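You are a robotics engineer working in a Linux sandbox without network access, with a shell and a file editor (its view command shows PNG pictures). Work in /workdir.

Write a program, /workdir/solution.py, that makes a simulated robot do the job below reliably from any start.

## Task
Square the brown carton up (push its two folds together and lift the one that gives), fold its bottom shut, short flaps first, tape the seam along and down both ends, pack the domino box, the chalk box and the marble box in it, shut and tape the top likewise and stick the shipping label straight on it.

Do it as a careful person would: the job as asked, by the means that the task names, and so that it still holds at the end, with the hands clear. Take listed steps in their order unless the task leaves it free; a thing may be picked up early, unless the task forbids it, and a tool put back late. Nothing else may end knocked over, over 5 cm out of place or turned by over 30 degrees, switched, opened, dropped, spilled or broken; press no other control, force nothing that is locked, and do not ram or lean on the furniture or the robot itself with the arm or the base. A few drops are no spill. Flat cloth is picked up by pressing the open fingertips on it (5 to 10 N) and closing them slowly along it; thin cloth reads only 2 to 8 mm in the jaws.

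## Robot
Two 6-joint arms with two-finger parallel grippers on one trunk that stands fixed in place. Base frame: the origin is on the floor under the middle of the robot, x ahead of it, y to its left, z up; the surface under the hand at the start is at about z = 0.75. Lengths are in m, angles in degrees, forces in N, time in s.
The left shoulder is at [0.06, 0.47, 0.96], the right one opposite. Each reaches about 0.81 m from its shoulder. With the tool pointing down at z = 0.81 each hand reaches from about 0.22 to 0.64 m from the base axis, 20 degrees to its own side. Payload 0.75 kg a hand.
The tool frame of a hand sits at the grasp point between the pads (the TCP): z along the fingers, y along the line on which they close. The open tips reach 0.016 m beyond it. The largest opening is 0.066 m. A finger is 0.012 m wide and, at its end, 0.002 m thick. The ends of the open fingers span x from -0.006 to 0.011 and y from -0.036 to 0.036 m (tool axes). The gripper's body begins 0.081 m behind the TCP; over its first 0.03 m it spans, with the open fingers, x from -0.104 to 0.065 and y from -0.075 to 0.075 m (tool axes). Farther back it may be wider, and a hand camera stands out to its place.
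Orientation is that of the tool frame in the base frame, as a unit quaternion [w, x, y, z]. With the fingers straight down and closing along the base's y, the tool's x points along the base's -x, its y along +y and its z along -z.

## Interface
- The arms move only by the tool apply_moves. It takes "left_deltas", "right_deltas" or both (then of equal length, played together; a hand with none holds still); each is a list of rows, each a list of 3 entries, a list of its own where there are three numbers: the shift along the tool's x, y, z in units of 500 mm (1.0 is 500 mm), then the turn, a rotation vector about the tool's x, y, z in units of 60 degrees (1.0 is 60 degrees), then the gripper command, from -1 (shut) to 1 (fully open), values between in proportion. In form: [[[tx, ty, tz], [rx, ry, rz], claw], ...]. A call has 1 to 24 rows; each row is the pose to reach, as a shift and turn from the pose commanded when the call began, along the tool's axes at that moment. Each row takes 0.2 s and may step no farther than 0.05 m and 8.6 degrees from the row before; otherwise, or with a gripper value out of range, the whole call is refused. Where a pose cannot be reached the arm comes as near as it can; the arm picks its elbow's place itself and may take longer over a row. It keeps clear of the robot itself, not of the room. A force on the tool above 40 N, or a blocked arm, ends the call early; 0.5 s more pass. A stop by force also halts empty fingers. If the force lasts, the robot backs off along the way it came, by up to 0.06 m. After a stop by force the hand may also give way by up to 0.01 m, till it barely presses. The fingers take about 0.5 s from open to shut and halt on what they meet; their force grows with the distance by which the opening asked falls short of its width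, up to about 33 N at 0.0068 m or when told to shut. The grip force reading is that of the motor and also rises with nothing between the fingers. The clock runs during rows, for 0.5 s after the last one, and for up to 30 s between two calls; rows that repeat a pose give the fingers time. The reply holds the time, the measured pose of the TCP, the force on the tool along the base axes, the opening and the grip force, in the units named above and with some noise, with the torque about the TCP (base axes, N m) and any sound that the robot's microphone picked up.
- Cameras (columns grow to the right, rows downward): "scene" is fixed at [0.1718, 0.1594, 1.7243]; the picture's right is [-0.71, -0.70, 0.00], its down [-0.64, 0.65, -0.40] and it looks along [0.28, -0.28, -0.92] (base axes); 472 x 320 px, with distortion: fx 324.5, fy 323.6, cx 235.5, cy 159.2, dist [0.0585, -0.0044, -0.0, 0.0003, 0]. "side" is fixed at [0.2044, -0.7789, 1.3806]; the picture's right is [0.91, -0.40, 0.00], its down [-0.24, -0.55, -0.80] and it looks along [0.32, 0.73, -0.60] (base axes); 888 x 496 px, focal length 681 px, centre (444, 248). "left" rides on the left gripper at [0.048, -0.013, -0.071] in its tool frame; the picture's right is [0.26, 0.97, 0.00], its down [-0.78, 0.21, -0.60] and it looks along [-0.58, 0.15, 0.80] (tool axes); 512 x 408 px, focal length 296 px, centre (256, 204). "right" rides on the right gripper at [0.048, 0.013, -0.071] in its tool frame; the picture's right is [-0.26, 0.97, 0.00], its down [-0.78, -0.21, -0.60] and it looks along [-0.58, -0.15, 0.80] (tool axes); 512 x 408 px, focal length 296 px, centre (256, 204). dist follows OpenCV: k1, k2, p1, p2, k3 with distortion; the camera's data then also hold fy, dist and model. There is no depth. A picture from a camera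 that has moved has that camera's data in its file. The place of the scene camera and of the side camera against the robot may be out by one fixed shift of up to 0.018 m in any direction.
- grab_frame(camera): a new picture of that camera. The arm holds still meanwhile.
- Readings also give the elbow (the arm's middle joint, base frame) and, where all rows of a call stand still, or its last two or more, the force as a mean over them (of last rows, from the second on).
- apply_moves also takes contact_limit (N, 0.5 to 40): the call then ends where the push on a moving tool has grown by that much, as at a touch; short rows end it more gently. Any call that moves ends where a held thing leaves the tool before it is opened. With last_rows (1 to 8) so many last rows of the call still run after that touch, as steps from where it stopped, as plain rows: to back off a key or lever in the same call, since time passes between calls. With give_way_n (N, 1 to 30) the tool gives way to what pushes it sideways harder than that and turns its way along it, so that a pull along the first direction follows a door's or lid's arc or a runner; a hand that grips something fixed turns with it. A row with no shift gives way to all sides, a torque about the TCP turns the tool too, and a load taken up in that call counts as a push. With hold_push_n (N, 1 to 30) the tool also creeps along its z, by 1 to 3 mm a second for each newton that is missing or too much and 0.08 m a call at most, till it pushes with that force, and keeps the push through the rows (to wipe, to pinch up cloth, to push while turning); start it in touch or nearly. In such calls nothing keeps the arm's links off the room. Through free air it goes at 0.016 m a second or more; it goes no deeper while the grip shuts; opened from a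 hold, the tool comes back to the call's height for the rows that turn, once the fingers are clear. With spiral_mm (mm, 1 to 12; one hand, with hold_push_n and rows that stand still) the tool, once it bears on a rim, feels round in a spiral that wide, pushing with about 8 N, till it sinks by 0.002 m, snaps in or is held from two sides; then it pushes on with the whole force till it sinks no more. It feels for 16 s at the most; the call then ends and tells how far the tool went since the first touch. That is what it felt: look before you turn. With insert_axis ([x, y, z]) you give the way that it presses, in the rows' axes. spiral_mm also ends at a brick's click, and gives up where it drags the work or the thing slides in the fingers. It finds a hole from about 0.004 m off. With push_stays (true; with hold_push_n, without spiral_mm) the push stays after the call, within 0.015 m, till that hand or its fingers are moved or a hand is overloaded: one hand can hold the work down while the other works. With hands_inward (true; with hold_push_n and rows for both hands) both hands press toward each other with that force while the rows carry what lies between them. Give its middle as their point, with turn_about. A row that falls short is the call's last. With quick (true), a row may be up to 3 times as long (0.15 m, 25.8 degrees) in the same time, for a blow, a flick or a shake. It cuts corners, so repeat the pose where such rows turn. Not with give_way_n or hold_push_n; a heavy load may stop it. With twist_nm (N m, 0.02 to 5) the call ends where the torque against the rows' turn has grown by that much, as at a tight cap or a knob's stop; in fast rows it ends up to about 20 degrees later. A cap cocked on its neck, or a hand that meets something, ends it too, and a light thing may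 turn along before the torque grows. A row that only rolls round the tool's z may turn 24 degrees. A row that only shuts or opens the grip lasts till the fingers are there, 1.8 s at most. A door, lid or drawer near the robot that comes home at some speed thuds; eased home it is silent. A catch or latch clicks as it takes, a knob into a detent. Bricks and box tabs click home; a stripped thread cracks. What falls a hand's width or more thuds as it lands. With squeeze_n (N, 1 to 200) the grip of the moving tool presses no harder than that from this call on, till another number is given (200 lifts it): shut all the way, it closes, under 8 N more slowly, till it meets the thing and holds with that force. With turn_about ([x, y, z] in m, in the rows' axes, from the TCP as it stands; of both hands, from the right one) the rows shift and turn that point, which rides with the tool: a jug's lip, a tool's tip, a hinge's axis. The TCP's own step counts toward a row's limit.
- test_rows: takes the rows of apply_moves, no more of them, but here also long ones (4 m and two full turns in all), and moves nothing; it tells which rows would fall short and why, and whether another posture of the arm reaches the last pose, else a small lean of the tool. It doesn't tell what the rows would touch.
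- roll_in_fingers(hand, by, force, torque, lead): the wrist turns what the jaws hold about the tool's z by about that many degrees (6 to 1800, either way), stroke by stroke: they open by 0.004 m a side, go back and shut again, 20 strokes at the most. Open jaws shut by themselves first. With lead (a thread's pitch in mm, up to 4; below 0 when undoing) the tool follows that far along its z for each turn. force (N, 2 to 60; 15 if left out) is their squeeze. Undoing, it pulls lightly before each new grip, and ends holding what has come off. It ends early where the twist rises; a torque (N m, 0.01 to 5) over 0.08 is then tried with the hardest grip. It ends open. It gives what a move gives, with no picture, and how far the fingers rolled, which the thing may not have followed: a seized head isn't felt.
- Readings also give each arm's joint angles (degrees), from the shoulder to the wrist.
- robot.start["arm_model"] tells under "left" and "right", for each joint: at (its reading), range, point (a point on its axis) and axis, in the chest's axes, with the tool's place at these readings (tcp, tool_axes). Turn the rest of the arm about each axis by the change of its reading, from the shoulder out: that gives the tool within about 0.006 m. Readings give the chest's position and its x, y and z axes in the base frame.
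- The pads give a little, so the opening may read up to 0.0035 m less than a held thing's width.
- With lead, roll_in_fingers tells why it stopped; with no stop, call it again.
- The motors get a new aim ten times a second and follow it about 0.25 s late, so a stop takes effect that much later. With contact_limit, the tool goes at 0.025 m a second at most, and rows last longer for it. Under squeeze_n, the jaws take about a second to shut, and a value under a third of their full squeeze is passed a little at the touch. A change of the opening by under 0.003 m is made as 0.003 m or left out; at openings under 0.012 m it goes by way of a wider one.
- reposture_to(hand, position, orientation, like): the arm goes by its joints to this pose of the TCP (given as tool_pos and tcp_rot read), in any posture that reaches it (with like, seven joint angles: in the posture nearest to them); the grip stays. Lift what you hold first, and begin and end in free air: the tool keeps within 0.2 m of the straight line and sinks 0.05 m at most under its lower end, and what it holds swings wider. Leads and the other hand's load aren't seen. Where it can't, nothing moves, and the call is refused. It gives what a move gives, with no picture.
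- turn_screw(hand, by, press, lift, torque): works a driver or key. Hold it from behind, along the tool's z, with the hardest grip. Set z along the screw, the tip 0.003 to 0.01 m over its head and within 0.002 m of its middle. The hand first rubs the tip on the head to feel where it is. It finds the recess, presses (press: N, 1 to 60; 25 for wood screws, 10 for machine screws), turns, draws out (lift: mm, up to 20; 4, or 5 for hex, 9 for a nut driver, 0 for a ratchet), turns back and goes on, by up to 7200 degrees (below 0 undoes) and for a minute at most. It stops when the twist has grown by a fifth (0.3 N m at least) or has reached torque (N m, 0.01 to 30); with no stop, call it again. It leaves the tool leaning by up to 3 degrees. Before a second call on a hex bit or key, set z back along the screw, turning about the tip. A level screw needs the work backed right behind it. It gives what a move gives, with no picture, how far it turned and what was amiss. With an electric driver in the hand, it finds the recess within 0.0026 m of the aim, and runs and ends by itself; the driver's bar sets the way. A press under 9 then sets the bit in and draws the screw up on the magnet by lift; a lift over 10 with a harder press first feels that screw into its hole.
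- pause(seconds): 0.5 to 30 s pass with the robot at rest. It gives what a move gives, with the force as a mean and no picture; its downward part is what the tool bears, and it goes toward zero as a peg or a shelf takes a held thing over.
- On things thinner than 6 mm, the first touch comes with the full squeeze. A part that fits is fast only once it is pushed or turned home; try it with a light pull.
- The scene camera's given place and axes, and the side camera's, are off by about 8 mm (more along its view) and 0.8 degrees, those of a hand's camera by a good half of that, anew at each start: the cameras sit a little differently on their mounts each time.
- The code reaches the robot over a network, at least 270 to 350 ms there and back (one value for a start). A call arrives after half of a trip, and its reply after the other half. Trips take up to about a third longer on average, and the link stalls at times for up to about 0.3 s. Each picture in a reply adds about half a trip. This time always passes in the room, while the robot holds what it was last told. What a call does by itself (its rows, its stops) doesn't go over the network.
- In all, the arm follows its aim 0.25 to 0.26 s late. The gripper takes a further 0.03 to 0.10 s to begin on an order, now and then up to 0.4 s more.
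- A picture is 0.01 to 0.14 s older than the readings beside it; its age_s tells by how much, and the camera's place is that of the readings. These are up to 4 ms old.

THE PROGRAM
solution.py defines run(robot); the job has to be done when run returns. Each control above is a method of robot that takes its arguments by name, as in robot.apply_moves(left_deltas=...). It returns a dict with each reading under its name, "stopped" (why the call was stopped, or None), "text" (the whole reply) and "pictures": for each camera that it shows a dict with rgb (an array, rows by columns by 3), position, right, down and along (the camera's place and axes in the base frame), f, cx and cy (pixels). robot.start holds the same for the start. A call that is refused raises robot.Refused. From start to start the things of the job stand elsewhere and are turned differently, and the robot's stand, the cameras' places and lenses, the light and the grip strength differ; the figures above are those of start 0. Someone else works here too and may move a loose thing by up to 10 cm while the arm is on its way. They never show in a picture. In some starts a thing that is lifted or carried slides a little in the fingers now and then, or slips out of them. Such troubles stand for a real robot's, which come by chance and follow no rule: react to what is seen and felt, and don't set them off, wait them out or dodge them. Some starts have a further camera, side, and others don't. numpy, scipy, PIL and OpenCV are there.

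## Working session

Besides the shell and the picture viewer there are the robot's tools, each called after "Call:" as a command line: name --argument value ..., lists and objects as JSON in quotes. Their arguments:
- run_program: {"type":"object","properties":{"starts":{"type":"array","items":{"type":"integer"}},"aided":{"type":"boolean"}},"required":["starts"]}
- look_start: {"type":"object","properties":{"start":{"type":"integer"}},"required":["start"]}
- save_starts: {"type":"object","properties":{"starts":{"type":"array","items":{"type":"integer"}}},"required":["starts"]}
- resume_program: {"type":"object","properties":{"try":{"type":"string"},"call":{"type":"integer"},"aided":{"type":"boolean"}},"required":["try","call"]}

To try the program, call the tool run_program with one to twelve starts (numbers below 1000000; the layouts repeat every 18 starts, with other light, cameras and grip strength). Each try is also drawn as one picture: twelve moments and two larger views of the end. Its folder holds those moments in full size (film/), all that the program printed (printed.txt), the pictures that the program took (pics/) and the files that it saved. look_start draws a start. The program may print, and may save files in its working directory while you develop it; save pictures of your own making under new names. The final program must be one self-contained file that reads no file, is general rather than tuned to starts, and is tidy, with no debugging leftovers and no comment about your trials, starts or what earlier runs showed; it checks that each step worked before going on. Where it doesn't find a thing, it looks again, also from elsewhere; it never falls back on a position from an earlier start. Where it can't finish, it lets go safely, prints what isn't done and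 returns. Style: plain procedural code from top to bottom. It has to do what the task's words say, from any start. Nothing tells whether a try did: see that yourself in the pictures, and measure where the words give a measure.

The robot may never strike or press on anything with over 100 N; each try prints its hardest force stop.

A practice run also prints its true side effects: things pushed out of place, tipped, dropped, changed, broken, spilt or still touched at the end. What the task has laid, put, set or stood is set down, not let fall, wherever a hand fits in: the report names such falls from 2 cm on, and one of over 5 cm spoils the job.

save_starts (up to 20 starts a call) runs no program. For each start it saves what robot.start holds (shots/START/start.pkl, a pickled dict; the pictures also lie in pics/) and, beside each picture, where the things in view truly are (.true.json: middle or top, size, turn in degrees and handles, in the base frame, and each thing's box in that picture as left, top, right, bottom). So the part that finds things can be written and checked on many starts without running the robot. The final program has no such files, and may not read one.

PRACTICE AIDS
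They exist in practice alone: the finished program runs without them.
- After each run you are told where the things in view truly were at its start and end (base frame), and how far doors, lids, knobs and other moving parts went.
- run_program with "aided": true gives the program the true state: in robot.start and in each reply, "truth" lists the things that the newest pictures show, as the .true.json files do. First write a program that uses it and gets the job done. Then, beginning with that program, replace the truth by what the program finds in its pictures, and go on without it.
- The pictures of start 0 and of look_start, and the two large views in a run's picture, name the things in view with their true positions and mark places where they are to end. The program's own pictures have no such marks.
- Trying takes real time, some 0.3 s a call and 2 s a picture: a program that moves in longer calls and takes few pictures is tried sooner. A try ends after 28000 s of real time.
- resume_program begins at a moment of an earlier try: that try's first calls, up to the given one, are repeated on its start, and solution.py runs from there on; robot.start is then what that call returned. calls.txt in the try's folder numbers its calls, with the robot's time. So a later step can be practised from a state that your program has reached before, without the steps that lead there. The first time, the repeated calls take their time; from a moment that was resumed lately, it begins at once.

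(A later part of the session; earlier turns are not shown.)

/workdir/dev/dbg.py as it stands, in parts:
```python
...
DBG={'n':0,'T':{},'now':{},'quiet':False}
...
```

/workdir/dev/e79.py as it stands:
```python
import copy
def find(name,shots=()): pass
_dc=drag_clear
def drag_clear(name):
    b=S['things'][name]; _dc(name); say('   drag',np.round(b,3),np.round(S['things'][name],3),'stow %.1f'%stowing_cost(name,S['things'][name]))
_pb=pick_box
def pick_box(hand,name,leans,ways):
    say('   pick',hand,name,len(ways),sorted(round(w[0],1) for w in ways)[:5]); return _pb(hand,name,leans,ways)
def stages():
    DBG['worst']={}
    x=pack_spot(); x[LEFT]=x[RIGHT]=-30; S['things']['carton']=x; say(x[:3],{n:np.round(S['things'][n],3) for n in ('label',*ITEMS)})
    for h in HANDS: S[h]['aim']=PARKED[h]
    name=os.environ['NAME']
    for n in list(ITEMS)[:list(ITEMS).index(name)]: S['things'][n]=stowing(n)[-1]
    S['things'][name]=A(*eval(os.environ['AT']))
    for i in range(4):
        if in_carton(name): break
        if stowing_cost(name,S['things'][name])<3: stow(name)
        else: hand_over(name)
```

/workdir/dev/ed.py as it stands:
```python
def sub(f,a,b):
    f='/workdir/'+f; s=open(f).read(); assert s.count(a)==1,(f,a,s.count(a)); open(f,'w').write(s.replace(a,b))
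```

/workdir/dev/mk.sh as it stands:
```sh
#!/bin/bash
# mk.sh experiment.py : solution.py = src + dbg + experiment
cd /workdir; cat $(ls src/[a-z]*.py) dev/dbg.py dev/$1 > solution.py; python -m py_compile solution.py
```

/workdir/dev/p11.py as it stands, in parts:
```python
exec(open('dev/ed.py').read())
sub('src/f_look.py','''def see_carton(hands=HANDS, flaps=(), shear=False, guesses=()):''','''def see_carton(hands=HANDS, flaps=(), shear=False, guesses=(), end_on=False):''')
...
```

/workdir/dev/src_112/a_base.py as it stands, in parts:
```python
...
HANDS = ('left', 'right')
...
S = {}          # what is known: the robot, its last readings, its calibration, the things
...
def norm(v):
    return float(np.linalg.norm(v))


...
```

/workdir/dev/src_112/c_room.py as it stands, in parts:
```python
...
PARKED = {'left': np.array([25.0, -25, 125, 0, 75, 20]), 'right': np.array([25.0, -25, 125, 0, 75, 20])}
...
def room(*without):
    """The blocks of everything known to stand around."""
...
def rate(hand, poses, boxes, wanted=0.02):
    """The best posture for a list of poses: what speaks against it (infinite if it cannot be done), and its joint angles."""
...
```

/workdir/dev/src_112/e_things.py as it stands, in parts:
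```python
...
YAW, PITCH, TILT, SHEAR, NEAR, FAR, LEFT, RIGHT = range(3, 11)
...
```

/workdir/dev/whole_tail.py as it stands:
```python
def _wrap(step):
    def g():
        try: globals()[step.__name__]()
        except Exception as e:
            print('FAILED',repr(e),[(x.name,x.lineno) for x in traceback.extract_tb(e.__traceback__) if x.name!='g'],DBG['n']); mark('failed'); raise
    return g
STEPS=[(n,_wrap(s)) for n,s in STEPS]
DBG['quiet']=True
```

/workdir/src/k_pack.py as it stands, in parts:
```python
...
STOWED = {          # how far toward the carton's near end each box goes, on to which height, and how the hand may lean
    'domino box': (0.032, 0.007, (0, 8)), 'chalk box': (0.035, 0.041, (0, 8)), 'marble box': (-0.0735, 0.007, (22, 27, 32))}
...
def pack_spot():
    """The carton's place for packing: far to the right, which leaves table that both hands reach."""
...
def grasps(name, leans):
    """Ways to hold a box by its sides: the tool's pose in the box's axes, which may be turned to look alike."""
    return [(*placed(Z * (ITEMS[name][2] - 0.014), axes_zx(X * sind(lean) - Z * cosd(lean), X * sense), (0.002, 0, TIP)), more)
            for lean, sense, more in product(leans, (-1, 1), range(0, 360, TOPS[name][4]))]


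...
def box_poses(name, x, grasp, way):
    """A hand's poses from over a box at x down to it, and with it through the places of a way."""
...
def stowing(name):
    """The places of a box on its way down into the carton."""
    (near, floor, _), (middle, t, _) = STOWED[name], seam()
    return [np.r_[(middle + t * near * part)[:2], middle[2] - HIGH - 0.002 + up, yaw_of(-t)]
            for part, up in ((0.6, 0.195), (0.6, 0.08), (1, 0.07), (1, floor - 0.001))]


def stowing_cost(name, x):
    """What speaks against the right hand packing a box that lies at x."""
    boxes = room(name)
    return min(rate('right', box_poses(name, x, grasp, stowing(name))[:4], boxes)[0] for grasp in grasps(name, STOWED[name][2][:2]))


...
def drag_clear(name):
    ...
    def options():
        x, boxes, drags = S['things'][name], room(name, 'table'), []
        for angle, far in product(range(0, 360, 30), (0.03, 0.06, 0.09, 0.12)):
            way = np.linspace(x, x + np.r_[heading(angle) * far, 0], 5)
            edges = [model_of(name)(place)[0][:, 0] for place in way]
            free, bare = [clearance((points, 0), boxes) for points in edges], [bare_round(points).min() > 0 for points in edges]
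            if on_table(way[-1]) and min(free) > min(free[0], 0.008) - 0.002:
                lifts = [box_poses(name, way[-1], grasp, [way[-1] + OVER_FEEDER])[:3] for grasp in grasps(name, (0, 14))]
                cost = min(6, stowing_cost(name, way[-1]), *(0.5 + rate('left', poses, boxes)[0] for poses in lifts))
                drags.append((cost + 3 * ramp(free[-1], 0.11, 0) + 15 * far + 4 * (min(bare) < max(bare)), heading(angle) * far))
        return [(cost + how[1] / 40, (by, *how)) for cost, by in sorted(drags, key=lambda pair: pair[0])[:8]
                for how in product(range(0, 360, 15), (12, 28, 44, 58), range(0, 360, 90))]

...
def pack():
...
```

```bash
cd /workdir && python - <<'EOF'
exec(open('dev/ed.py').read())
sub('src/k_pack.py','''    boxes = room(name)
    return min(rate('right', box_poses(name, x, grasp, stowing(name))[:4], boxes)[0] for grasp in grasps(name, STOWED[name][2][:2]))
''','''    boxes, ways = room(name), [box_poses(name, x, grasp, stowing(name)) for grasp in grasps(name, STOWED[name][2][:2])]
    rated = sorted(((rate('right', poses[:4], boxes)[0], poses) for poses in ways), key=lambda pair: pair[0])
    return next((cost for cost, poses in rated if cost < np.inf and rate('right', poses, boxes)[0] < np.inf), np.inf)
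''')
sub('src/k_pack.py','''                cost = min(6, stowing_cost(name, way[-1]), *(0.5 + rate('left', poses, boxes)[0] for poses in lifts))
''','''                cost = min(stowing_cost(name, way[-1]), *(0.5 + rate('left', poses, boxes)[0] for poses in lifts),
                           5 + 40 * norm(way[-1, :2] - S['things']['carton'][:2] - [-0.06, 0.22]))
''')
EOF
NAME='chalk box' AT='0.222,-0.14,0.749,49.571' python dev/dry.py e79.py 101_start55:survey1 > /tmp/d1.txt & cd /workdir; NAME='domino box' AT='0.466,-0.007,0.753,55.573' python dev/dry.py e79.py 101_start56:survey1; wait; cat /tmp/d1.txt
cat > dev/e82.py <<'EOF'
def find(name,shots=()): pass
_dc=drag_clear
def drag_clear(name): say('   DRAG'); _dc(name)
_pb=pick_box
def pick_box(hand,name,leans,ways):
    if hand=='left': say('   ways',name,len(ways),round(min([w[0] for w in ways] or [99]),1),'cpu %.0f'%(time.process_time()-DBG['c0']))
    return _pb(hand,name,leans,ways)
def stages():
    DBG['worst']={}; DBG['c0']=time.process_time()
    x=pack_spot(); x[LEFT]=x[RIGHT]=-34; S['things']['carton']=x
    for h in HANDS: S[h]['aim']=PARKED[h]
    pack(); say('  ',{k:(round(v[0]),v[1]) for k,v in DBG['worst'].items() if v[0]<10})
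EOF
set -- $(cat dev/all.txt); python dev/dry.py e82.py ${@:1:9} > /tmp/d1.txt 2>&1 & 
cd /workdir; set -- $(cat dev/all.txt); python dev/dry.py e82.py ${@:10:9} > /tmp/d2.txt 2>&1; wait; cat /tmp/d1.txt /tmp/d2.txt | grep -v 'box \[' | tr -s ' ' | tr '\n' ' ' | sed 's/ \([0-9]*_start\)/\n\1/g' | sed 's/ways//g; s/ box//g'
```

```text
101_start56
[ 0.395  -0.26    0.8056] {'label': array([ 0.537,  0.123,  0.762, -0.997]), 'domino box': array([ 0.323,  0.127,  0.759, 86.127]), 'chalk box': array([ 0.413,  0.101,  0.759, 92.855]), 'marble box': array([0.42, 0.21, 0.76, 6.51])}
   pick left domino box 50 [np.float64(0.1), np.float64(0.1), np.float64(0.1), np.float64(0.1), np.float64(0.1)]
   drag [ 0.466 -0.007  0.753 55.573] [ 0.44   0.008  0.753 55.573] stow inf
   pick left domino box 50 [np.float64(0.0), np.float64(0.0), np.float64(0.0), np.float64(0.0), np.float64(0.0)]
       left domino box [  0.33   -0.04    0.752 -90.   ] lean 14 camera 1
   pick right domino box 1 [0]
       right domino box [ 0.363 -0.26   0.759  0.   ] lean 0 camera -1
    ok, robot time 75 cpu 12
101_start55
[ 0.395  -0.19    0.8019] {'label': array([  0.489,   0.223,   0.756, 354.838]), 'domino box': array([ 0.276,  0.244,  0.756, 81.291]), 'chalk box': array([ 0.362,  0.21 ,  0.755, 88.328]), 'marble box': array([0.378, 0.319, 0.755, 3.043])}
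   pick left chalk box 50 [np.float64(0.9), np.float64(0.9), np.float64(0.9), np.float64(0.9), np.float64(0.9)]
   drag [ 0.222 -0.14   0.749 49.571] [ 0.282 -0.036  0.749 49.571] stow inf
   pick left chalk box 50 [np.float64(0.8), np.float64(0.8), np.float64(0.8), np.float64(0.8), np.float64(0.8)]
       left chalk box [  0.36    0.01    0.748 -90.   ] lean 28 camera 1
   pick right chalk box 1 [0]
       right chalk box [ 0.36  -0.19   0.789  0.   ] lean 0 camera -1
    ok, robot time 86 cpu 27
101_start54   domino 50 0.1 cpu 2   chalk 50 0.8 cpu 6   marble 50 0.1 cpu 11  {}  ok, robot time 189 cpu 12
101_start55   domino 50 0.2 cpu 5   chalk 50 0.8 cpu 11   marble 50 0.1 cpu 18  {}  ok, robot time 199 cpu 20
101_start56   domino 50 0.1 cpu 2   chalk 50 0.8 cpu 5   marble 50 0.1 cpu 9  {}  ok, robot time 190 cpu 10
101_start57   domino 50 0.1 cpu 2   chalk 50 0.8 cpu 5   marble 50 0.1 cpu 10  {'l:label': (10, 'pick_box:125')}  ok, robot time 193 cpu 11
098_start40   domino 50 0.1 cpu 3   chalk 50 0.8 cpu 7   marble 50 0.1 cpu 11  {}  ok, robot time 187 cpu 12
101_start59   domino 18 0.9 cpu 5   chalk 50 0.9 cpu 13   marble 50 0.1 cpu 17  {'l:label': (10, 'pick_box:125')}  ok, robot time 190 cpu 18
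101_start60   domino 50 0.1 cpu 2   chalk 50 0.8 cpu 6   marble 50 0.1 cpu 11  {}  ok, robot time 187 cpu 12
098_start43   domino 50 0.1 cpu 2   chalk 50 0.8 cpu 5   marble 50 0.1 cpu 9  {}  ok, robot time 194 cpu 10
101_start44   domino 50 0.1 cpu 3   chalk 50 0.8 cpu 7   marble 50 0.1 cpu 11  {}  ok, robot time 190 cpu 12
101_start45   domino 50 0.1 cpu 2   chalk 50 0.8 cpu 7   marble 50 0.1 cpu 12  {}  ok, robot time 185 cpu 13
101_start46   domino 50 0.1 cpu 2   chalk 50 0.8 cpu 6   marble 50 0.1 cpu 10  {}  ok, robot time 188 cpu 11
101_start47   domino 50 0.1 cpu 5   chalk 50 0.8 cpu 9   marble 50 0.1 cpu 13  {}  ok, robot time 187 cpu 14
097_start30   domino 50 0.1 cpu 2   chalk 50 0.8 cpu 6   marble 50 0.1 cpu 10  {}  ok, robot time 188 cpu 11
101_start49   domino 50 0.2 cpu 9   chalk 50 0.8 cpu 14   marble 50 0.1 cpu 18  {}  ok, robot time 188 cpu 20
097_start14   domino 50 0.1 cpu 2   chalk 50 0.8 cpu 6   marble 50 0.1 cpu 11  {'r:trunk': (10, 'pick_box:125')}  ok, robot time 185 cpu 12
097_start15   domino 50 0.1 cpu 2   chalk 50 0.8 cpu 6   marble 50 0.1 cpu 11  {'r:trunk': (10, 'pick_box:125')}  ok, robot time 190 cpu 12
097_start16   domino 50 0.1 cpu 2   chalk 50 0.8 cpu 5   marble 50 0.1 cpu 10  {}  ok, robot time 189 cpu 11
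101_start53   domino 25 0.9 cpu 9   chalk 50 0.8 cpu 14   marble 50 0.1 cpu 18  {'l:trunk': (9, 'pick_box:125')}  ok, robot time 187 cpu 19 
```

```bash
cd /workdir && cp -r src dev/src_114 && grep -n ">>" runs/113_start72/trace.txt | grep -i "force\|stop\|block" | cut -c1-300; n=$(grep -n ">>" runs/113_start72/trace.txt | grep -i "force\|stop\|block" | head -1 | cut -d: -f1); sed -n "$((n-6)),$((n+5))p" runs/113_start72/trace.txt | cut -c1-230; cat runs/113_start72/log.txt | cut -c1-160 | tail -22
```

```text
312:      >> ['stopped in row 7 (left hand): the force on the tool passed its limit at 40 N (the readings are from after the stop); the commanded pose is now the measured one'] [[46, 40, 87, -27, 53, -115], [32, 4, 100, 0, 76, 30]]
360 t=799 g>fill>g>pack>hand_over>pick_box>g>push_clear>reach_for>g>still_there>find>look>still_picture  | C[ 402 -264  802] y2.6 up[ 0 90  0] th88 babo=90 bat=-26 fbo=90 ft=-31 rbo=90
362 t=801 g>fill>g>pack>hand_over>pick_box>g>push_clear>reach_for>g>still_there>find>closer>look>travel L [ 457  169 1012] e[0 2 4] F[-5  4 -2] g66.0 | C[ 402 -264  802] y2.6 up[ 0 90  0] th88 babo=90 bat=-26 fbo=90 ft=-31 rbo=90
363 t=802 g>fill>g>pack>hand_over>pick_box>g>push_clear>reach_for>g>still_there>find>closer>look>still_picture  | C[ 402 -264  802] y2.6 up[ 0 90  0] th88 babo=90 bat=-26 fbo=90 ft=-31 rbo=90
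365 t=804 g>fill>g>pack>hand_over>pick_box>g>push_clear>reach_for>g>still_there>find>closer>look>travel L [457 155 959] e[0 1 0] F[2 0 2] g66.0 | C[ 402 -264  802] y2.5 up[ 0 90  0] th88 bat=-26 ft=-31 rbo=90
366 t=806 g>fill>g>pack>hand_over>pick_box>g>push_clear>reach_for>g>still_there>find>closer>look>still_picture  | C[ 402 -264  802] y2.5 up[ 0 90  0] th88 bat=-26 ft=-31 rbo=90
368 t=809 g>fill>g>pack>hand_over>pick_box>g>push_clear>reach_for>travel L [456 169 843] e[0 0 0] F[-2  2  1] g48.1 | C[ 402 -264  802] y2.5 up[ 0 90  0] th88 bat=-26 ft=-31 rbo=90
      >> ['stopped in row 7 (left hand): the force on the tool passed its limit at 40 N (the readings are from after the stop); the commanded pose is now the measured one'] [[46, 40, 87, -27, 53, -115], [32, 4, 100, 0, 76, 30]]
369 t=812 g>fill>g>pack>hand_over>pick_box>g>push_clear L [455 167 784] e[-1 -2  1] F[-1  0  5] g0.0 | C[ 402 -264  802] y2.5 up[ 0 90  0] th88 bat=-26 ft=-31 rbo=90
370 t=813 g>fill>g>pack>hand_over>pick_box>g>push_clear>sync>reposture  | C[ 402 -264  802] y2.5 up[ 0 90  0] th88 bat=-26 ft=-31 rbo=90
371 t=814 g>fill>g>pack>hand_over>pick_box>g>push_clear>sync>reposture  | C[ 402 -264  802] y2.5 up[ 0 90  0] th88 bat=-26 ft=-31 rbo=90
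372 t=816 g>fill>g>pack>hand_over>pick_box>g>push_clear>shift L [454 175 847] e[-1 -2  3] F[ 5 -6 -2] g0.0 | C[ 402 -264  802] y2.5 up[ 0 90  0] th88 bat=-26 ft=-31 rbo=90
373 t=818 g>fill>g>pack>hand_over>pick_box>g>push_clear>find>look>travel L [ 456  168 1011] e[-1  0  4] F[ 0  0 -3] g66.0 | C[ 402 -264  802] y2.6 up[ 0 90  0] th88 babo=90 bat=-26 fbo=90 ft=-31 rbo=90
474 pack [ 394 -274  800] [  1   0   0  88   2   0 -26 -32] C[ 401 -264  802] y2.6 up[ 0 90  0] th88 babo=90 bat=-26 fbo=90 ft=-31 lbo=90
492 stand_carton [ 396 -161  802] [-22   0   0  88  -1   0 -26 -33] C[ 399 -151  802] y-20.7 up[ 0 90  0] th88 babo=90 bat=-26 fbo=90 ft=-31 rbo=90
500 fold_short_flaps [ 396 -161  802] [-22   0   0  88  90  90 -26 -33] C[ 399 -152  802] y-20.8 up[ 0 90  0] th88 babo=90 bat=-26 fbo=90 ft=-31 lbo=90 lt=103 r
531 fold_right_flap [ 396 -161  802] [-22   0   0  88  90  90  90  90] C[ 392 -162  802] y-27.6 up[ 0 90  0] th88 babo=90 bat=90 fbo=90 ft=90 lt=90 rbo=90 rt=90
547 take_gun [ 387 -171  801] [-29   0   0  88  90  90  90  90] C[ 392 -161  802] y-27.7 up[ 0 90  0] th88 babo=90 bat=90 fbo=90 ft=90 lt=90 rbo=90 rt=90
550 see_gun [179.5  34.5 -17.5] piv -4.6  G piv-5 inp-1 tool[179  37  -4] carton[-86  18 142]
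553 see_roller [-0.003 17.749]  G piv-5 inp-2 tool[178  33  -5] carton[-87   3 108]
557 roll_tape [-126.   34.] 5.6 heard: snap, rip  G piv-3 inp-7 tool[183  16   1] carton[-125    9   31]
561 see_gun [183.9  34.5  -7.8] piv -1.3  G piv-1 inp-2 tool[183  33   6] carton[-129   18   83]
565 see_roller [ 0.    18.748]  G piv-1 inp-1 tool[181  35   6] carton[-97   3  82]
567 start_tape True  G piv-1 inp-2 tool[180  32   4] carton[-96   0  64]
569 roll_tape [-25.  64.] 8.7 heard: rip, rip  G piv-1 inp-2 tool[181  31   3] carton[-31  -2  65]
577 roll_tape [98. 64.] 8.7 heard: rip, rip, ripheard: rip  G piv-1 inp-2 tool[182  29   2] carton[94 -1 64]
583 roll_tape [126.  -8.] 5.6 heard: rip, snap, rip  G piv-2 inp6 tool[175  55  -3] carton[127  -4  -1]
598 put_gun_back [ 387 -171  801] [-29   0   0  88  90  90  90  90] C[ 392 -161  802] y-27.8 up[ 0 90  0] th88 bat=90 fbo=90 ft=90 lbo=90 lt=90 rt=90
607 tape_shown [80, 80, 81]
610 tape_shown [68, 68, 66]
610 tape_shown [61, 58, 59, 60, 44, 42, 42, 44, 45, 46, 47, 49, 50, 52, 52, 53, 57, 58, 58, 59, 59]
610 taped True
610 close_end [ 387 -170  801] [-29   0   0  88  90  90  90  90] C[ 392 -161  802] y-27.8 up[ 0 90  0] th88 bat=90 ft=90 lbo=90 lt=90 rbo=90 rt=90
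625 see_label (array([ 0.0014,  0.0023, -1.0302]), (array([ -7.,  32., 131.]), -117.0, 28, [0.91, 0.957], 'C[ 392 -161  802] y-27.8 up[ 0'))
662 see_label (array([-0.0043, -0.0031,  2.3615]), (array([ 4., 29., 53.]), -116.0, 0, [0.855, 0.855], 'C[ 392 -161  802] y-27.6 up[ 0'))
```

```bash
cd /workdir && cat dev/full.py dev/whole_tail.py > dev/e56.py; bash dev/mk.sh e56.py
```

```text
(no output)
```

Call:
run_program --starts '[113,107,96,92,80,83]' --aided true

```text
start 113: the program ran to its end; ended at 139 s after 76 calls; force stops 0; side effects: none; picture: runs/115_start113/film.png
truly, at the start (base frame, m): brown carton middle [0.494, -0.171, 0.752], turned -60.0 degrees; domino box middle [0.432, 0.07, 0.773], turned -87.0 degrees; brown carton inside top [0.455, -0.193, 0.828], turned -60.0 degrees; chalk box middle [0.524, 0.055, 0.77], turned -80.0 degrees; marble box middle [0.517, 0.164, 0.778], turned -76.0 degrees; shipping label middle [0.645, 0.093, 0.831], turned -84.0 degrees; brown carton left bottom flap middle [0.403, -0.183, 0.758], turned to 0.0 degrees (shut 90.0, open 0.0); brown carton front bottom flap middle [0.417, -0.215, 0.752], turned to 0.0 degrees (shut 90.0, open 0.0); brown carton left wall middle [0.477, -0.14, 0.758], turned to 2.0 degrees (shut 90.0, open 0.0); brown carton back bottom flap middle [0.492, -0.345, 0.761], turned to 0.0 degrees (shut 90.0, open 0.0); brown carton left top flap middle [0.55, -0.098, 0.758], turned to 0.0 degrees (shut 90.0, open 0.0); brown carton front top flap middle [0.571, -0.127, 0.752], turned to 0.0 degrees (shut 90.0, open 0.0); brown carton back wall middle [0.569, -0.301, 0.761], turned to 178.0 degrees (shut 90.0, open 0.0); brown carton back top flap middle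 [0.646, -0.256, 0.761], turned to 0.0 degrees (shut 90.0, open 0.0); black packing board middle [0.542, 0.117, 0.753], turned -84.0 degrees
truly, at the end (base frame, m): brown carton middle [0.494, -0.171, 0.752], turned -60.0 degrees; domino box middle [0.432, 0.07, 0.773], turned -87.0 degrees; brown carton inside top [0.455, -0.193, 0.828], turned -60.0 degrees; chalk box middle [0.524, 0.055, 0.77], turned -80.0 degrees; marble box middle [0.517, 0.164, 0.778], turned -76.0 degrees; shipping label middle [0.645, 0.093, 0.831], turned -84.0 degrees; brown carton back bottom flap middle [0.492, -0.345, 0.761], turned to 0.0 degrees (shut 90.0, open 0.0); brown carton front bottom flap middle [0.417, -0.215, 0.752], turned to 0.0 degrees (shut 90.0, open 0.0); brown carton left bottom flap middle [0.403, -0.183, 0.758], turned to 0.0 degrees (shut 90.0, open 0.0); brown carton right bottom flap middle [0.513, -0.374, 0.754], turned to -0.0 degrees (shut 90.0, open 0.0); brown carton back wall middle [0.569, -0.301, 0.761], turned to 178.0 degrees (shut 90.0, open 0.0); brown carton left wall middle [0.477, -0.14, 0.758], turned to 2.0 degrees (shut 90.0, open 0.0); black packing board middle [0.542, 0.117, 0.753], turned -84.0 degrees; red tape gun middle [0.526, -0.65, 0.785], turned 10.0 degrees; brown carton back top flap middle [0.646, -0.256, 0.761], turned to 0.0 degrees (shut 90.0, open 0.0)
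truly, parts that move: brown carton left bottom flap turns from 90 (shut) to 0 (open) degrees: 0 at the start, 0 to 0 on the way, 0 at the end; brown carton front bottom flap turns from 90 (shut) to 0 (open) degrees: 0 at the start, 0 to 0 on the way, 0 at the end; brown carton left wall turns from 90 (shut) to 0 (open) degrees: 2 at the start, 2 to 2 on the way, 2 at the end; brown carton back bottom flap turns from 90 (shut) to 0 (open) degrees: 0 at the start, 0 to 0 on the way, 0 at the end; brown carton left top flap turns from 90 (shut) to 0 (open) degrees: 0 at the start, 0 to 0 on the way, 0 at the end; brown carton front top flap turns from 90 (shut) to 0 (open) degrees: 0 at the start, 0 to 0 on the way, 0 at the end; brown carton back wall turns from 90 (shut) to 0 (open) degrees: 178 at the start, 178 to 178 on the way, 178 at the end; brown carton back top flap turns from 90 (shut) to 0 (open) degrees: 0 at the start, 0 to 0 on the way, 0 at the end
FAILED Failed('the marble box was not found') [('survey', 1147), ('find', 1119)] 74
Not done: finding the things; squaring the carton up; shutting and taping the bottom; packing the boxes; shutting and taping the top; sticking the label on. Reason: the marble box was not found.

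start 107: the program ran to its end; ended at 1364 s after 600 calls; force stops 0; side effects: none; picture: runs/115_start107/film.png
truly, at the start (base frame, m): brown carton middle [0.336, -0.197, 0.752], turned -83.0 degrees; domino box middle [0.254, 0.068, 0.773], turned -89.0 degrees; brown carton inside top [0.292, -0.203, 0.828], turned -83.0 degrees; chalk box middle [0.345, 0.048, 0.77], turned -82.0 degrees; marble box middle [0.343, 0.159, 0.778], turned -78.0 degrees; shipping label middle [0.468, 0.081, 0.831], turned -86.0 degrees; label feeder middle [0.494, 0.083, 0.793], turned -86.0 degrees; black packing board middle [0.366, 0.11, 0.753], turned -86.0 degrees; brown carton back top flap middle [0.443, -0.335, 0.761], turned to 0.0 degrees (shut 90.0, open 0.0); brown carton back wall middle [0.354, -0.346, 0.761], turned to 178.0 degrees (shut 90.0, open 0.0); brown carton front top flap middle [0.424, -0.186, 0.752], turned to 0.0 degrees (shut 90.0, open 0.0); brown carton back bottom flap middle [0.266, -0.357, 0.761], turned to 0.0 degrees (shut 90.0, open 0.0); brown carton left top flap middle [0.416, -0.152, 0.758], turned to 0.0 degrees (shut 90.0, open 0.0); brown carton left wall middle [0.332, -0.162, 0.758], turned to 2.0 degrees (shut 90.0, open 0.0); brown carton front bottom flap middle [0.248, -0.208, 0.752], turned to 0.0 degrees (shut 90.0, open 0.0); brown carton left bottom flap middle [0.247, -0.173, 0.758], turned to 0.0 degrees (shut 90.0, open 0.0)
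truly, at the end (base frame, m): brown carton middle [0.372, -0.233, 0.802], turned 157.0 degrees; domino box middle [0.372, -0.148, 0.774], turned 157.0 degrees; brown carton inside top [0.402, -0.162, 0.758], turned 157.0 degrees; chalk box middle [0.367, -0.148, 0.805], turned -23.0 degrees; marble box middle [0.468, -0.191, 0.78], turned 67.0 degrees; shipping label middle [0.409, -0.136, 0.855], turned -112.0 degrees; brown carton front top flap middle [0.387, -0.198, 0.853], turned to 90.2 degrees (shut 90.0, open 0.0); brown carton right top flap middle [0.332, -0.13, 0.849], turned to 90.0 degrees (shut 90.0, open 0.0); brown carton left top flap middle [0.466, -0.192, 0.849], turned to 90.0 degrees (shut 90.0, open 0.0); brown carton back top flap middle [0.412, -0.124, 0.853], turned to 90.3 degrees (shut 90.0, open 0.0); red tape gun middle [0.363, -0.574, 0.785], turned 12.0 degrees; brown carton front bottom flap middle [0.387, -0.198, 0.752], turned to 90.0 degrees (shut 90.0, open 0.0); brown carton right wall middle [0.297, -0.116, 0.802], turned to 87.5 degrees (shut 90.0, open 0.0); brown carton left wall middle [0.502, -0.205, 0.802], turned to 87.5 degrees (shut 90.0, open 0.0); green side board middle [0.364, -0.59, 0.753], turned -90.0 degrees; brown carton left bottom flap middle [0.466, -0.192, 0.755], turned to 89.7 degrees (shut 90.0, open 0.0)
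truly, parts that move: brown carton back top flap turns from 90 (shut) to 0 (open) degrees: 0 at the start, -59.1 to 90.3 on the way, 90.3 at the end; brown carton back wall turns from 90 (shut) to 0 (open) degrees: 178 at the start, 45 to 178 on the way, 92.5 at the end; brown carton front top flap turns from 90 (shut) to 0 (open) degrees: 0 at the start, -68 to 90.3 on the way, 90.2 at the end; brown carton back bottom flap turns from 90 (shut) to 0 (open) degrees: 0 at the start, -1.5 to 90.3 on the way, 90 at the end; brown carton left top flap turns from 90 (shut) to 0 (open) degrees: 0 at the start, 0 to 103.2 on the way, 90 at the end; brown carton left wall turns from 90 (shut) to 0 (open) degrees: 2 at the start, 2 to 135 on the way, 87.5 at the end; brown carton front bottom flap turns from 90 (shut) to 0 (open) degrees: 0 at the start, -1.5 to 90.3 on the way, 90 at the end; brown carton left bottom flap turns from 90 (shut) to 0 (open) degrees: 0 at the start, 0 to 100.4 on the way, 89.7 at the end
solution.py:2487: RuntimeWarning: invalid value encountered in arcsin
  return 'C%s y%.1f up%s th%.0f %s'%(np.round(mid*1000).astype(int),wrap(yaw_of(R[:,0] if abs(R[2,0])<.7 else R[:,2]),180),np.round(np.degrees(np.arcsin(R[2]))).astype(int),t,' '.join('%s=%.0f'%kv for kv in sorted(f.items()) if abs(kv[1])>2))
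solution.py:2487: RuntimeWarning: invalid value encountered in cast
  return 'C%s y%.1f up%s th%.0f %s'%(np.round(mid*1000).astype(int),wrap(yaw_of(R[:,0] if abs(R[2,0])<.7 else R[:,2]),180),np.round(np.degrees(np.arcsin(R[2]))).astype(int),t,' '.join('%s=%.0f'%kv for kv in sorted(f.items()) if abs(kv[1])>2))
The carton is packed, taped and labelled.

start 96: the program ran to its end; ended at 1319 s after 593 calls; force stops 0; side effects: none; picture: runs/115_start96/film.png
truly, at the start (base frame, m): brown carton middle [0.438, -0.065, 0.752], turned -86.0 degrees; domino box middle [0.582, 0.37, 0.773], turned 103.0 degrees; brown carton inside top [0.393, -0.068, 0.828], turned -86.0 degrees; chalk box middle [0.489, 0.37, 0.77], turned 110.0 degrees; marble box middle [0.514, 0.262, 0.778], turned 114.0 degrees; shipping label middle [0.375, 0.312, 0.831], turned 106.0 degrees; brown carton left bottom flap middle [0.351, -0.036, 0.758], turned to 0.0 degrees (shut 90.0, open 0.0); label feeder middle [0.35, 0.305, 0.793], turned 106.0 degrees; brown carton front bottom flap middle [0.349, -0.071, 0.752], turned to 0.0 degrees (shut 90.0, open 0.0); brown carton left wall middle [0.435, -0.03, 0.758], turned to 2.0 degrees (shut 90.0, open 0.0); black packing board middle [0.481, 0.305, 0.753], turned 106.0 degrees; brown carton left top flap middle [0.52, -0.024, 0.758], turned to 0.0 degrees (shut 90.0, open 0.0); brown carton back bottom flap middle [0.36, -0.221, 0.761], turned to 0.0 degrees (shut 90.0, open 0.0); brown carton front top flap middle [0.526, -0.059, 0.752], turned to 0.0 degrees (shut 90.0, open 0.0); brown carton back wall middle [0.448, -0.215, 0.761], turned to 178.0 degrees (shut 90.0, open 0.0); brown carton back top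 flap middle [0.537, -0.209, 0.761], turned to 0.0 degrees (shut 90.0, open 0.0)
truly, at the end (base frame, m): brown carton middle [0.417, -0.094, 0.802], turned -23.0 degrees; domino box middle [0.358, -0.15, 0.774], turned -23.0 degrees; brown carton inside top [0.386, -0.164, 0.758], turned -23.0 degrees; chalk box middle [0.355, -0.149, 0.805], turned 157.0 degrees; marble box middle [0.453, -0.192, 0.78], turned 67.0 degrees; shipping label middle [0.396, -0.136, 0.855], turned -113.0 degrees; label feeder middle [0.351, 0.305, 0.793], turned 105.0 degrees; brown carton back top flap middle [0.367, -0.198, 0.853], turned to 90.2 degrees (shut 90.0, open 0.0); brown carton back wall middle [0.352, -0.233, 0.802], turned to 88.6 degrees (shut 90.0, open 0.0); brown carton left top flap middle [0.317, -0.135, 0.849], turned to 89.9 degrees (shut 90.0, open 0.0); red tape gun middle [0.423, -0.449, 0.785], turned 15.0 degrees; brown carton right top flap middle [0.452, -0.192, 0.849], turned to 89.9 degrees (shut 90.0, open 0.0); green side board middle [0.421, -0.474, 0.753], turned -86.0 degrees; brown carton front top flap middle [0.402, -0.129, 0.853], turned to 90.3 degrees (shut 90.0, open 0.0); brown carton back bottom flap middle [0.367, -0.198, 0.752], turned to 90.0 degrees (shut 90.0, open 0.0); black packing board middle [0.481, 0.305, 0.753], turned 106.0 degrees
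truly, parts that move: brown carton left bottom flap turns from 90 (shut) to 0 (open) degrees: 0 at the start, 0 to 104.6 on the way, 89.7 at the end; brown carton front bottom flap turns from 90 (shut) to 0 (open) degrees: 0 at the start, 0 to 90.3 on the way, 90 at the end; brown carton left wall turns from 90 (shut) to 0 (open) degrees: 2 at the start, 2 to 135 on the way, 91.4 at the end; brown carton left top flap turns from 90 (shut) to 0 (open) degrees: 0 at the start, 0 to 102.5 on the way, 89.9 at the end; brown carton back bottom flap turns from 90 (shut) to 0 (open) degrees: 0 at the start, -1.8 to 90.3 on the way, 90 at the end; brown carton front top flap turns from 90 (shut) to 0 (open) degrees: 0 at the start, -62.9 to 90.3 on the way, 90.3 at the end; brown carton back wall turns from 90 (shut) to 0 (open) degrees: 178 at the start, 45 to 178 on the way, 88.6 at the end; brown carton back top flap turns from 90 (shut) to 0 (open) degrees: 0 at the start, -66.5 to 90.3 on the way, 90.2 at the end
The carton is packed, taped and labelled.

start 92: the program ran to its end; ended at 1309 s after 590 calls; force stops 0; side effects: none; picture: runs/115_start92/film.png
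truly, at the start (base frame, m): domino box middle [0.317, 0.127, 0.773], turned -94.0 degrees; brown carton inside top [0.397, -0.118, 0.828], turned -105.0 degrees; chalk box middle [0.407, 0.1, 0.77], turned -87.0 degrees; marble box middle [0.414, 0.21, 0.778], turned -83.0 degrees; shipping label middle [0.532, 0.123, 0.831], turned -91.0 degrees; brown carton back bottom flap middle [0.314, -0.251, 0.761], turned to 0.0 degrees (shut 90.0, open 0.0); brown carton back wall middle [0.4, -0.274, 0.761], turned to 178.0 degrees (shut 90.0, open 0.0); brown carton front bottom flap middle [0.354, -0.106, 0.752], turned to 0.0 degrees (shut 90.0, open 0.0); brown carton right bottom flap middle [0.309, -0.286, 0.754], turned to -0.0 degrees (shut 90.0, open 0.0); brown carton left bottom flap middle [0.367, -0.073, 0.758], turned to 0.0 degrees (shut 90.0, open 0.0); brown carton right wall middle [0.391, -0.308, 0.754], turned to 2.0 degrees (shut 90.0, open 0.0); brown carton left wall middle [0.449, -0.096, 0.758], turned to 2.0 degrees (shut 90.0, open 0.0); brown carton back top flap middle [0.486, -0.298, 0.761], turned to 0.0 degrees (shut 90.0, open 0.0); brown carton front top flap middle [0.525, -0.153, 0.752], turned to 0.0 degrees (shut 90.0, open 0.0); brown carton right top flap middle [0.473, -0.331, 0.754], turned to -0.0 degrees (shut 90.0, open 0.0); brown carton left top flap middle [0.531, -0.118, 0.758], turned to 0.0 degrees (shut 90.0, open 0.0)
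truly, at the end (base frame, m): brown carton middle [0.358, -0.231, 0.802], turned 156.0 degrees; domino box middle [0.36, -0.146, 0.774], turned 156.0 degrees; brown carton inside top [0.389, -0.161, 0.758], turned 156.0 degrees; chalk box middle [0.357, -0.145, 0.805], turned -23.0 degrees; marble box middle [0.455, -0.19, 0.78], turned -24.0 degrees; shipping label middle [0.398, -0.131, 0.855], turned -113.0 degrees; brown carton front top flap middle [0.374, -0.196, 0.853], turned to 90.2 degrees (shut 90.0, open 0.0); brown carton right top flap middle [0.32, -0.129, 0.849], turned to 89.9 degrees (shut 90.0, open 0.0); brown carton left top flap middle [0.454, -0.19, 0.849], turned to 89.9 degrees (shut 90.0, open 0.0); brown carton back top flap middle [0.4, -0.123, 0.853], turned to 90.3 degrees (shut 90.0, open 0.0); red tape gun middle [0.425, -0.533, 0.785], turned 12.0 degrees; brown carton front bottom flap middle [0.374, -0.196, 0.752], turned to 90.0 degrees (shut 90.0, open 0.0); brown carton right wall middle [0.285, -0.114, 0.802], turned to 87.9 degrees (shut 90.0, open 0.0); brown carton left wall middle [0.489, -0.205, 0.802], turned to 87.9 degrees (shut 90.0, open 0.0); green side board middle [0.42, -0.554, 0.753], turned -89.0 degrees; brown carton right bottom flap middle [0.32, -0.129, 0.755], turned to 89.7 degrees (shut 90.0, open 0.0)
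truly, parts that move: brown carton back bottom flap turns from 90 (shut) to 0 (open) degrees: 0 at the start, -1.6 to 90.3 on the way, 90 at the end; brown carton back wall turns from 90 (shut) to 0 (open) degrees: 178 at the start, 45 to 178 on the way, 92.1 at the end; brown carton front bottom flap turns from 90 (shut) to 0 (open) degrees: 0 at the start, -1.8 to 90.3 on the way, 90 at the end; brown carton right bottom flap turns from 90 (shut) to 0 (open) degrees: -0 at the start, -0 to 106.3 on the way, 89.7 at the end; brown carton left bottom flap turns from 90 (shut) to 0 (open) degrees: 0 at the start, 0 to 103.2 on the way, 89.7 at the end; brown carton right wall turns from 90 (shut) to 0 (open) degrees: 2 at the start, 2 to 135 on the way, 87.9 at the end; brown carton left wall turns from 90 (shut) to 0 (open) degrees: 2 at the start, 2 to 135 on the way, 87.9 at the end; brown carton back top flap turns from 90 (shut) to 0 (open) degrees: 0 at the start, -62.4 to 90.3 on the way, 90.3 at the end
The carton is packed, taped and labelled.

start 80: the program ran to its end; ended at 1422 s after 658 calls; force stops 0; side effects: none; picture: runs/115_start80/film.png
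truly, at the start (base frame, m): domino box middle [0.37, 0.245, 0.773], turned -92.0 degrees; brown carton inside top [0.444, -0.028, 0.828], turned -107.0 degrees; chalk box middle [0.46, 0.221, 0.77], turned -85.0 degrees; marble box middle [0.464, 0.331, 0.778], turned -81.0 degrees; shipping label middle [0.585, 0.247, 0.831], turned -89.0 degrees; brown carton front bottom flap middle [0.401, -0.015, 0.752], turned to 0.0 degrees (shut 90.0, open 0.0); brown carton left bottom flap middle [0.415, 0.018, 0.758], turned to 0.0 degrees (shut 90.0, open 0.0); brown carton back bottom flap middle [0.357, -0.158, 0.761], turned to 0.0 degrees (shut 90.0, open 0.0); brown carton right bottom flap middle [0.351, -0.193, 0.754], turned to -0.0 degrees (shut 90.0, open 0.0); brown carton left wall middle [0.497, -0.007, 0.758], turned to 2.0 degrees (shut 90.0, open 0.0); brown carton back wall middle [0.442, -0.184, 0.761], turned to 178.0 degrees (shut 90.0, open 0.0); brown carton right wall middle [0.432, -0.218, 0.754], turned to 2.0 degrees (shut 90.0, open 0.0); black packing board middle [0.485, 0.281, 0.753], turned -89.0 degrees; brown carton left top flap middle [0.578, -0.032, 0.758], turned to 0.0 degrees (shut 90.0, open 0.0); brown carton front top flap middle [0.571, -0.067, 0.752], turned to 0.0 degrees (shut 90.0, open 0.0); brown carton back top flap middle [0.527, -0.21, 0.761], turned to 0.0 degrees (shut 90.0, open 0.0)
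truly, at the end (base frame, m): brown carton middle [0.429, -0.093, 0.802], turned -34.0 degrees; domino box middle [0.366, -0.142, 0.774], turned 147.0 degrees; brown carton inside top [0.387, -0.157, 0.758], turned -34.0 degrees; chalk box middle [0.359, -0.138, 0.805], turned -33.0 degrees; marble box middle [0.449, -0.199, 0.78], turned -124.0 degrees; shipping label middle [0.406, -0.131, 0.855], turned -122.0 degrees; brown carton back top flap middle [0.371, -0.193, 0.853], turned to 90.2 degrees (shut 90.0, open 0.0); brown carton back wall middle [0.35, -0.224, 0.802], turned to 92.6 degrees (shut 90.0, open 0.0); brown carton right top flap middle [0.45, -0.201, 0.849], turned to 89.9 degrees (shut 90.0, open 0.0); brown carton left top flap middle [0.329, -0.117, 0.849], turned to 89.9 degrees (shut 90.0, open 0.0); brown carton front top flap middle [0.408, -0.125, 0.853], turned to 90.2 degrees (shut 90.0, open 0.0); red tape gun middle [0.478, -0.431, 0.785], turned 6.0 degrees; brown carton back bottom flap middle [0.371, -0.193, 0.752], turned to 90.0 degrees (shut 90.0, open 0.0); brown carton right wall middle [0.482, -0.221, 0.802], turned to 87.4 degrees (shut 90.0, open 0.0); green side board middle [0.468, -0.455, 0.753], turned -92.0 degrees; black packing board middle [0.485, 0.281, 0.753], turned -89.0 degrees
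truly, parts that move: brown carton front bottom flap turns from 90 (shut) to 0 (open) degrees: 0 at the start, -1.5 to 90.3 on the way, 90 at the end; brown carton left bottom flap turns from 90 (shut) to 0 (open) degrees: 0 at the start, 0 to 101.9 on the way, 89.7 at the end; brown carton back bottom flap turns from 90 (shut) to 0 (open) degrees: 0 at the start, -1.7 to 90.3 on the way, 90 at the end; brown carton right bottom flap turns from 90 (shut) to 0 (open) degrees: -0 at the start, -0 to 111.1 on the way, 89.7 at the end; brown carton left wall turns from 90 (shut) to 0 (open) degrees: 2 at the start, 2 to 131.9 on the way, 87.4 at the end; brown carton back wall turns from 90 (shut) to 0 (open) degrees: 178 at the start, 48.1 to 178 on the way, 92.6 at the end; brown carton right wall turns from 90 (shut) to 0 (open) degrees: 2 at the start, 2 to 131.9 on the way, 87.4 at the end; brown carton left top flap turns from 90 (shut) to 0 (open) degrees: 0 at the start, 0 to 102.1 on the way, 89.9 at the end
The carton is packed, taped and labelled.

start 83: the program ran to its end; ended at 1363 s after 619 calls; force stops 0; side effects: none; picture: runs/115_start83/film.png
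truly, at the start (base frame, m): brown carton middle [0.412, -0.141, 0.752], turned -81.0 degrees; domino box middle [0.375, 0.087, 0.773], turned -93.0 degrees; brown carton inside top [0.368, -0.148, 0.828], turned -81.0 degrees; chalk box middle [0.465, 0.061, 0.77], turned -86.0 degrees; marble box middle [0.471, 0.171, 0.778], turned -82.0 degrees; shipping label middle [0.59, 0.086, 0.831], turned -90.0 degrees; black packing board middle [0.49, 0.121, 0.753], turned -90.0 degrees; brown carton left bottom flap middle [0.322, -0.12, 0.758], turned to 0.0 degrees (shut 90.0, open 0.0); brown carton front bottom flap middle [0.324, -0.155, 0.752], turned to 0.0 degrees (shut 90.0, open 0.0); brown carton left wall middle [0.406, -0.107, 0.758], turned to 2.0 degrees (shut 90.0, open 0.0); brown carton left top flap middle [0.49, -0.093, 0.758], turned to 0.0 degrees (shut 90.0, open 0.0); label feeder middle [0.616, 0.086, 0.793], turned -90.0 degrees; brown carton back bottom flap middle [0.347, -0.303, 0.761], turned to 0.0 degrees (shut 90.0, open 0.0); brown carton front top flap middle [0.499, -0.128, 0.752], turned to 0.0 degrees (shut 90.0, open 0.0); brown carton back wall middle [0.435, -0.289, 0.761], turned to 178.0 degrees (shut 90.0, open 0.0); brown carton right bottom flap middle [0.356, -0.337, 0.754], turned to -0.0 degrees (shut 90.0, open 0.0)
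truly, at the end (base frame, m): brown carton middle [0.351, -0.238, 0.802], turned 150.0 degrees; domino box middle [0.359, -0.154, 0.774], turned 150.0 degrees; brown carton inside top [0.389, -0.171, 0.758], turned 150.0 degrees; chalk box middle [0.356, -0.152, 0.805], turned -29.0 degrees; marble box middle [0.449, -0.207, 0.78], turned 60.0 degrees; shipping label middle [0.399, -0.143, 0.855], turned -118.0 degrees; brown carton front top flap middle [0.37, -0.205, 0.853], turned to 90.2 degrees (shut 90.0, open 0.0); brown carton left top flap middle [0.45, -0.207, 0.849], turned to 89.9 degrees (shut 90.0, open 0.0); brown carton right top flap middle [0.323, -0.132, 0.849], turned to 90.0 degrees (shut 90.0, open 0.0); brown carton back top flap middle [0.403, -0.134, 0.853], turned to 90.3 degrees (shut 90.0, open 0.0); brown carton front bottom flap middle [0.37, -0.205, 0.752], turned to 90.0 degrees (shut 90.0, open 0.0); brown carton left wall middle [0.484, -0.225, 0.802], turned to 87.5 degrees (shut 90.0, open 0.0); brown carton right wall middle [0.289, -0.114, 0.802], turned to 87.5 degrees (shut 90.0, open 0.0); brown carton left bottom flap middle [0.45, -0.207, 0.755], turned to 89.7 degrees (shut 90.0, open 0.0); brown carton right bottom flap middle [0.323, -0.132, 0.755], turned to 89.7 degrees (shut 90.0, open 0.0); brown carton back wall middle [0.422, -0.101, 0.802], turned to 92.5 degrees (shut 90.0, open 0.0)
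truly, parts that move: brown carton left bottom flap turns from 90 (shut) to 0 (open) degrees: 0 at the start, 0 to 103.3 on the way, 89.7 at the end; brown carton front bottom flap turns from 90 (shut) to 0 (open) degrees: 0 at the start, -1.5 to 90.3 on the way, 90 at the end; brown carton left wall turns from 90 (shut) to 0 (open) degrees: 2 at the start, 2 to 135 on the way, 87.5 at the end; brown carton left top flap turns from 90 (shut) to 0 (open) degrees: 0 at the start, -0.4 to 104.8 on the way, 89.9 at the end; brown carton back bottom flap turns from 90 (shut) to 0 (open) degrees: 0 at the start, -1.5 to 90.3 on the way, 90 at the end; brown carton front top flap turns from 90 (shut) to 0 (open) degrees: 0 at the start, -66.7 to 90.3 on the way, 90.2 at the end; brown carton back wall turns from 90 (shut) to 0 (open) degrees: 178 at the start, 45 to 178 on the way, 92.5 at the end; brown carton right bottom flap turns from 90 (shut) to 0 (open) degrees: -0 at the start, -0 to 104.5 on the way, 89.7 at the end
The carton is packed, taped and labelled.
```

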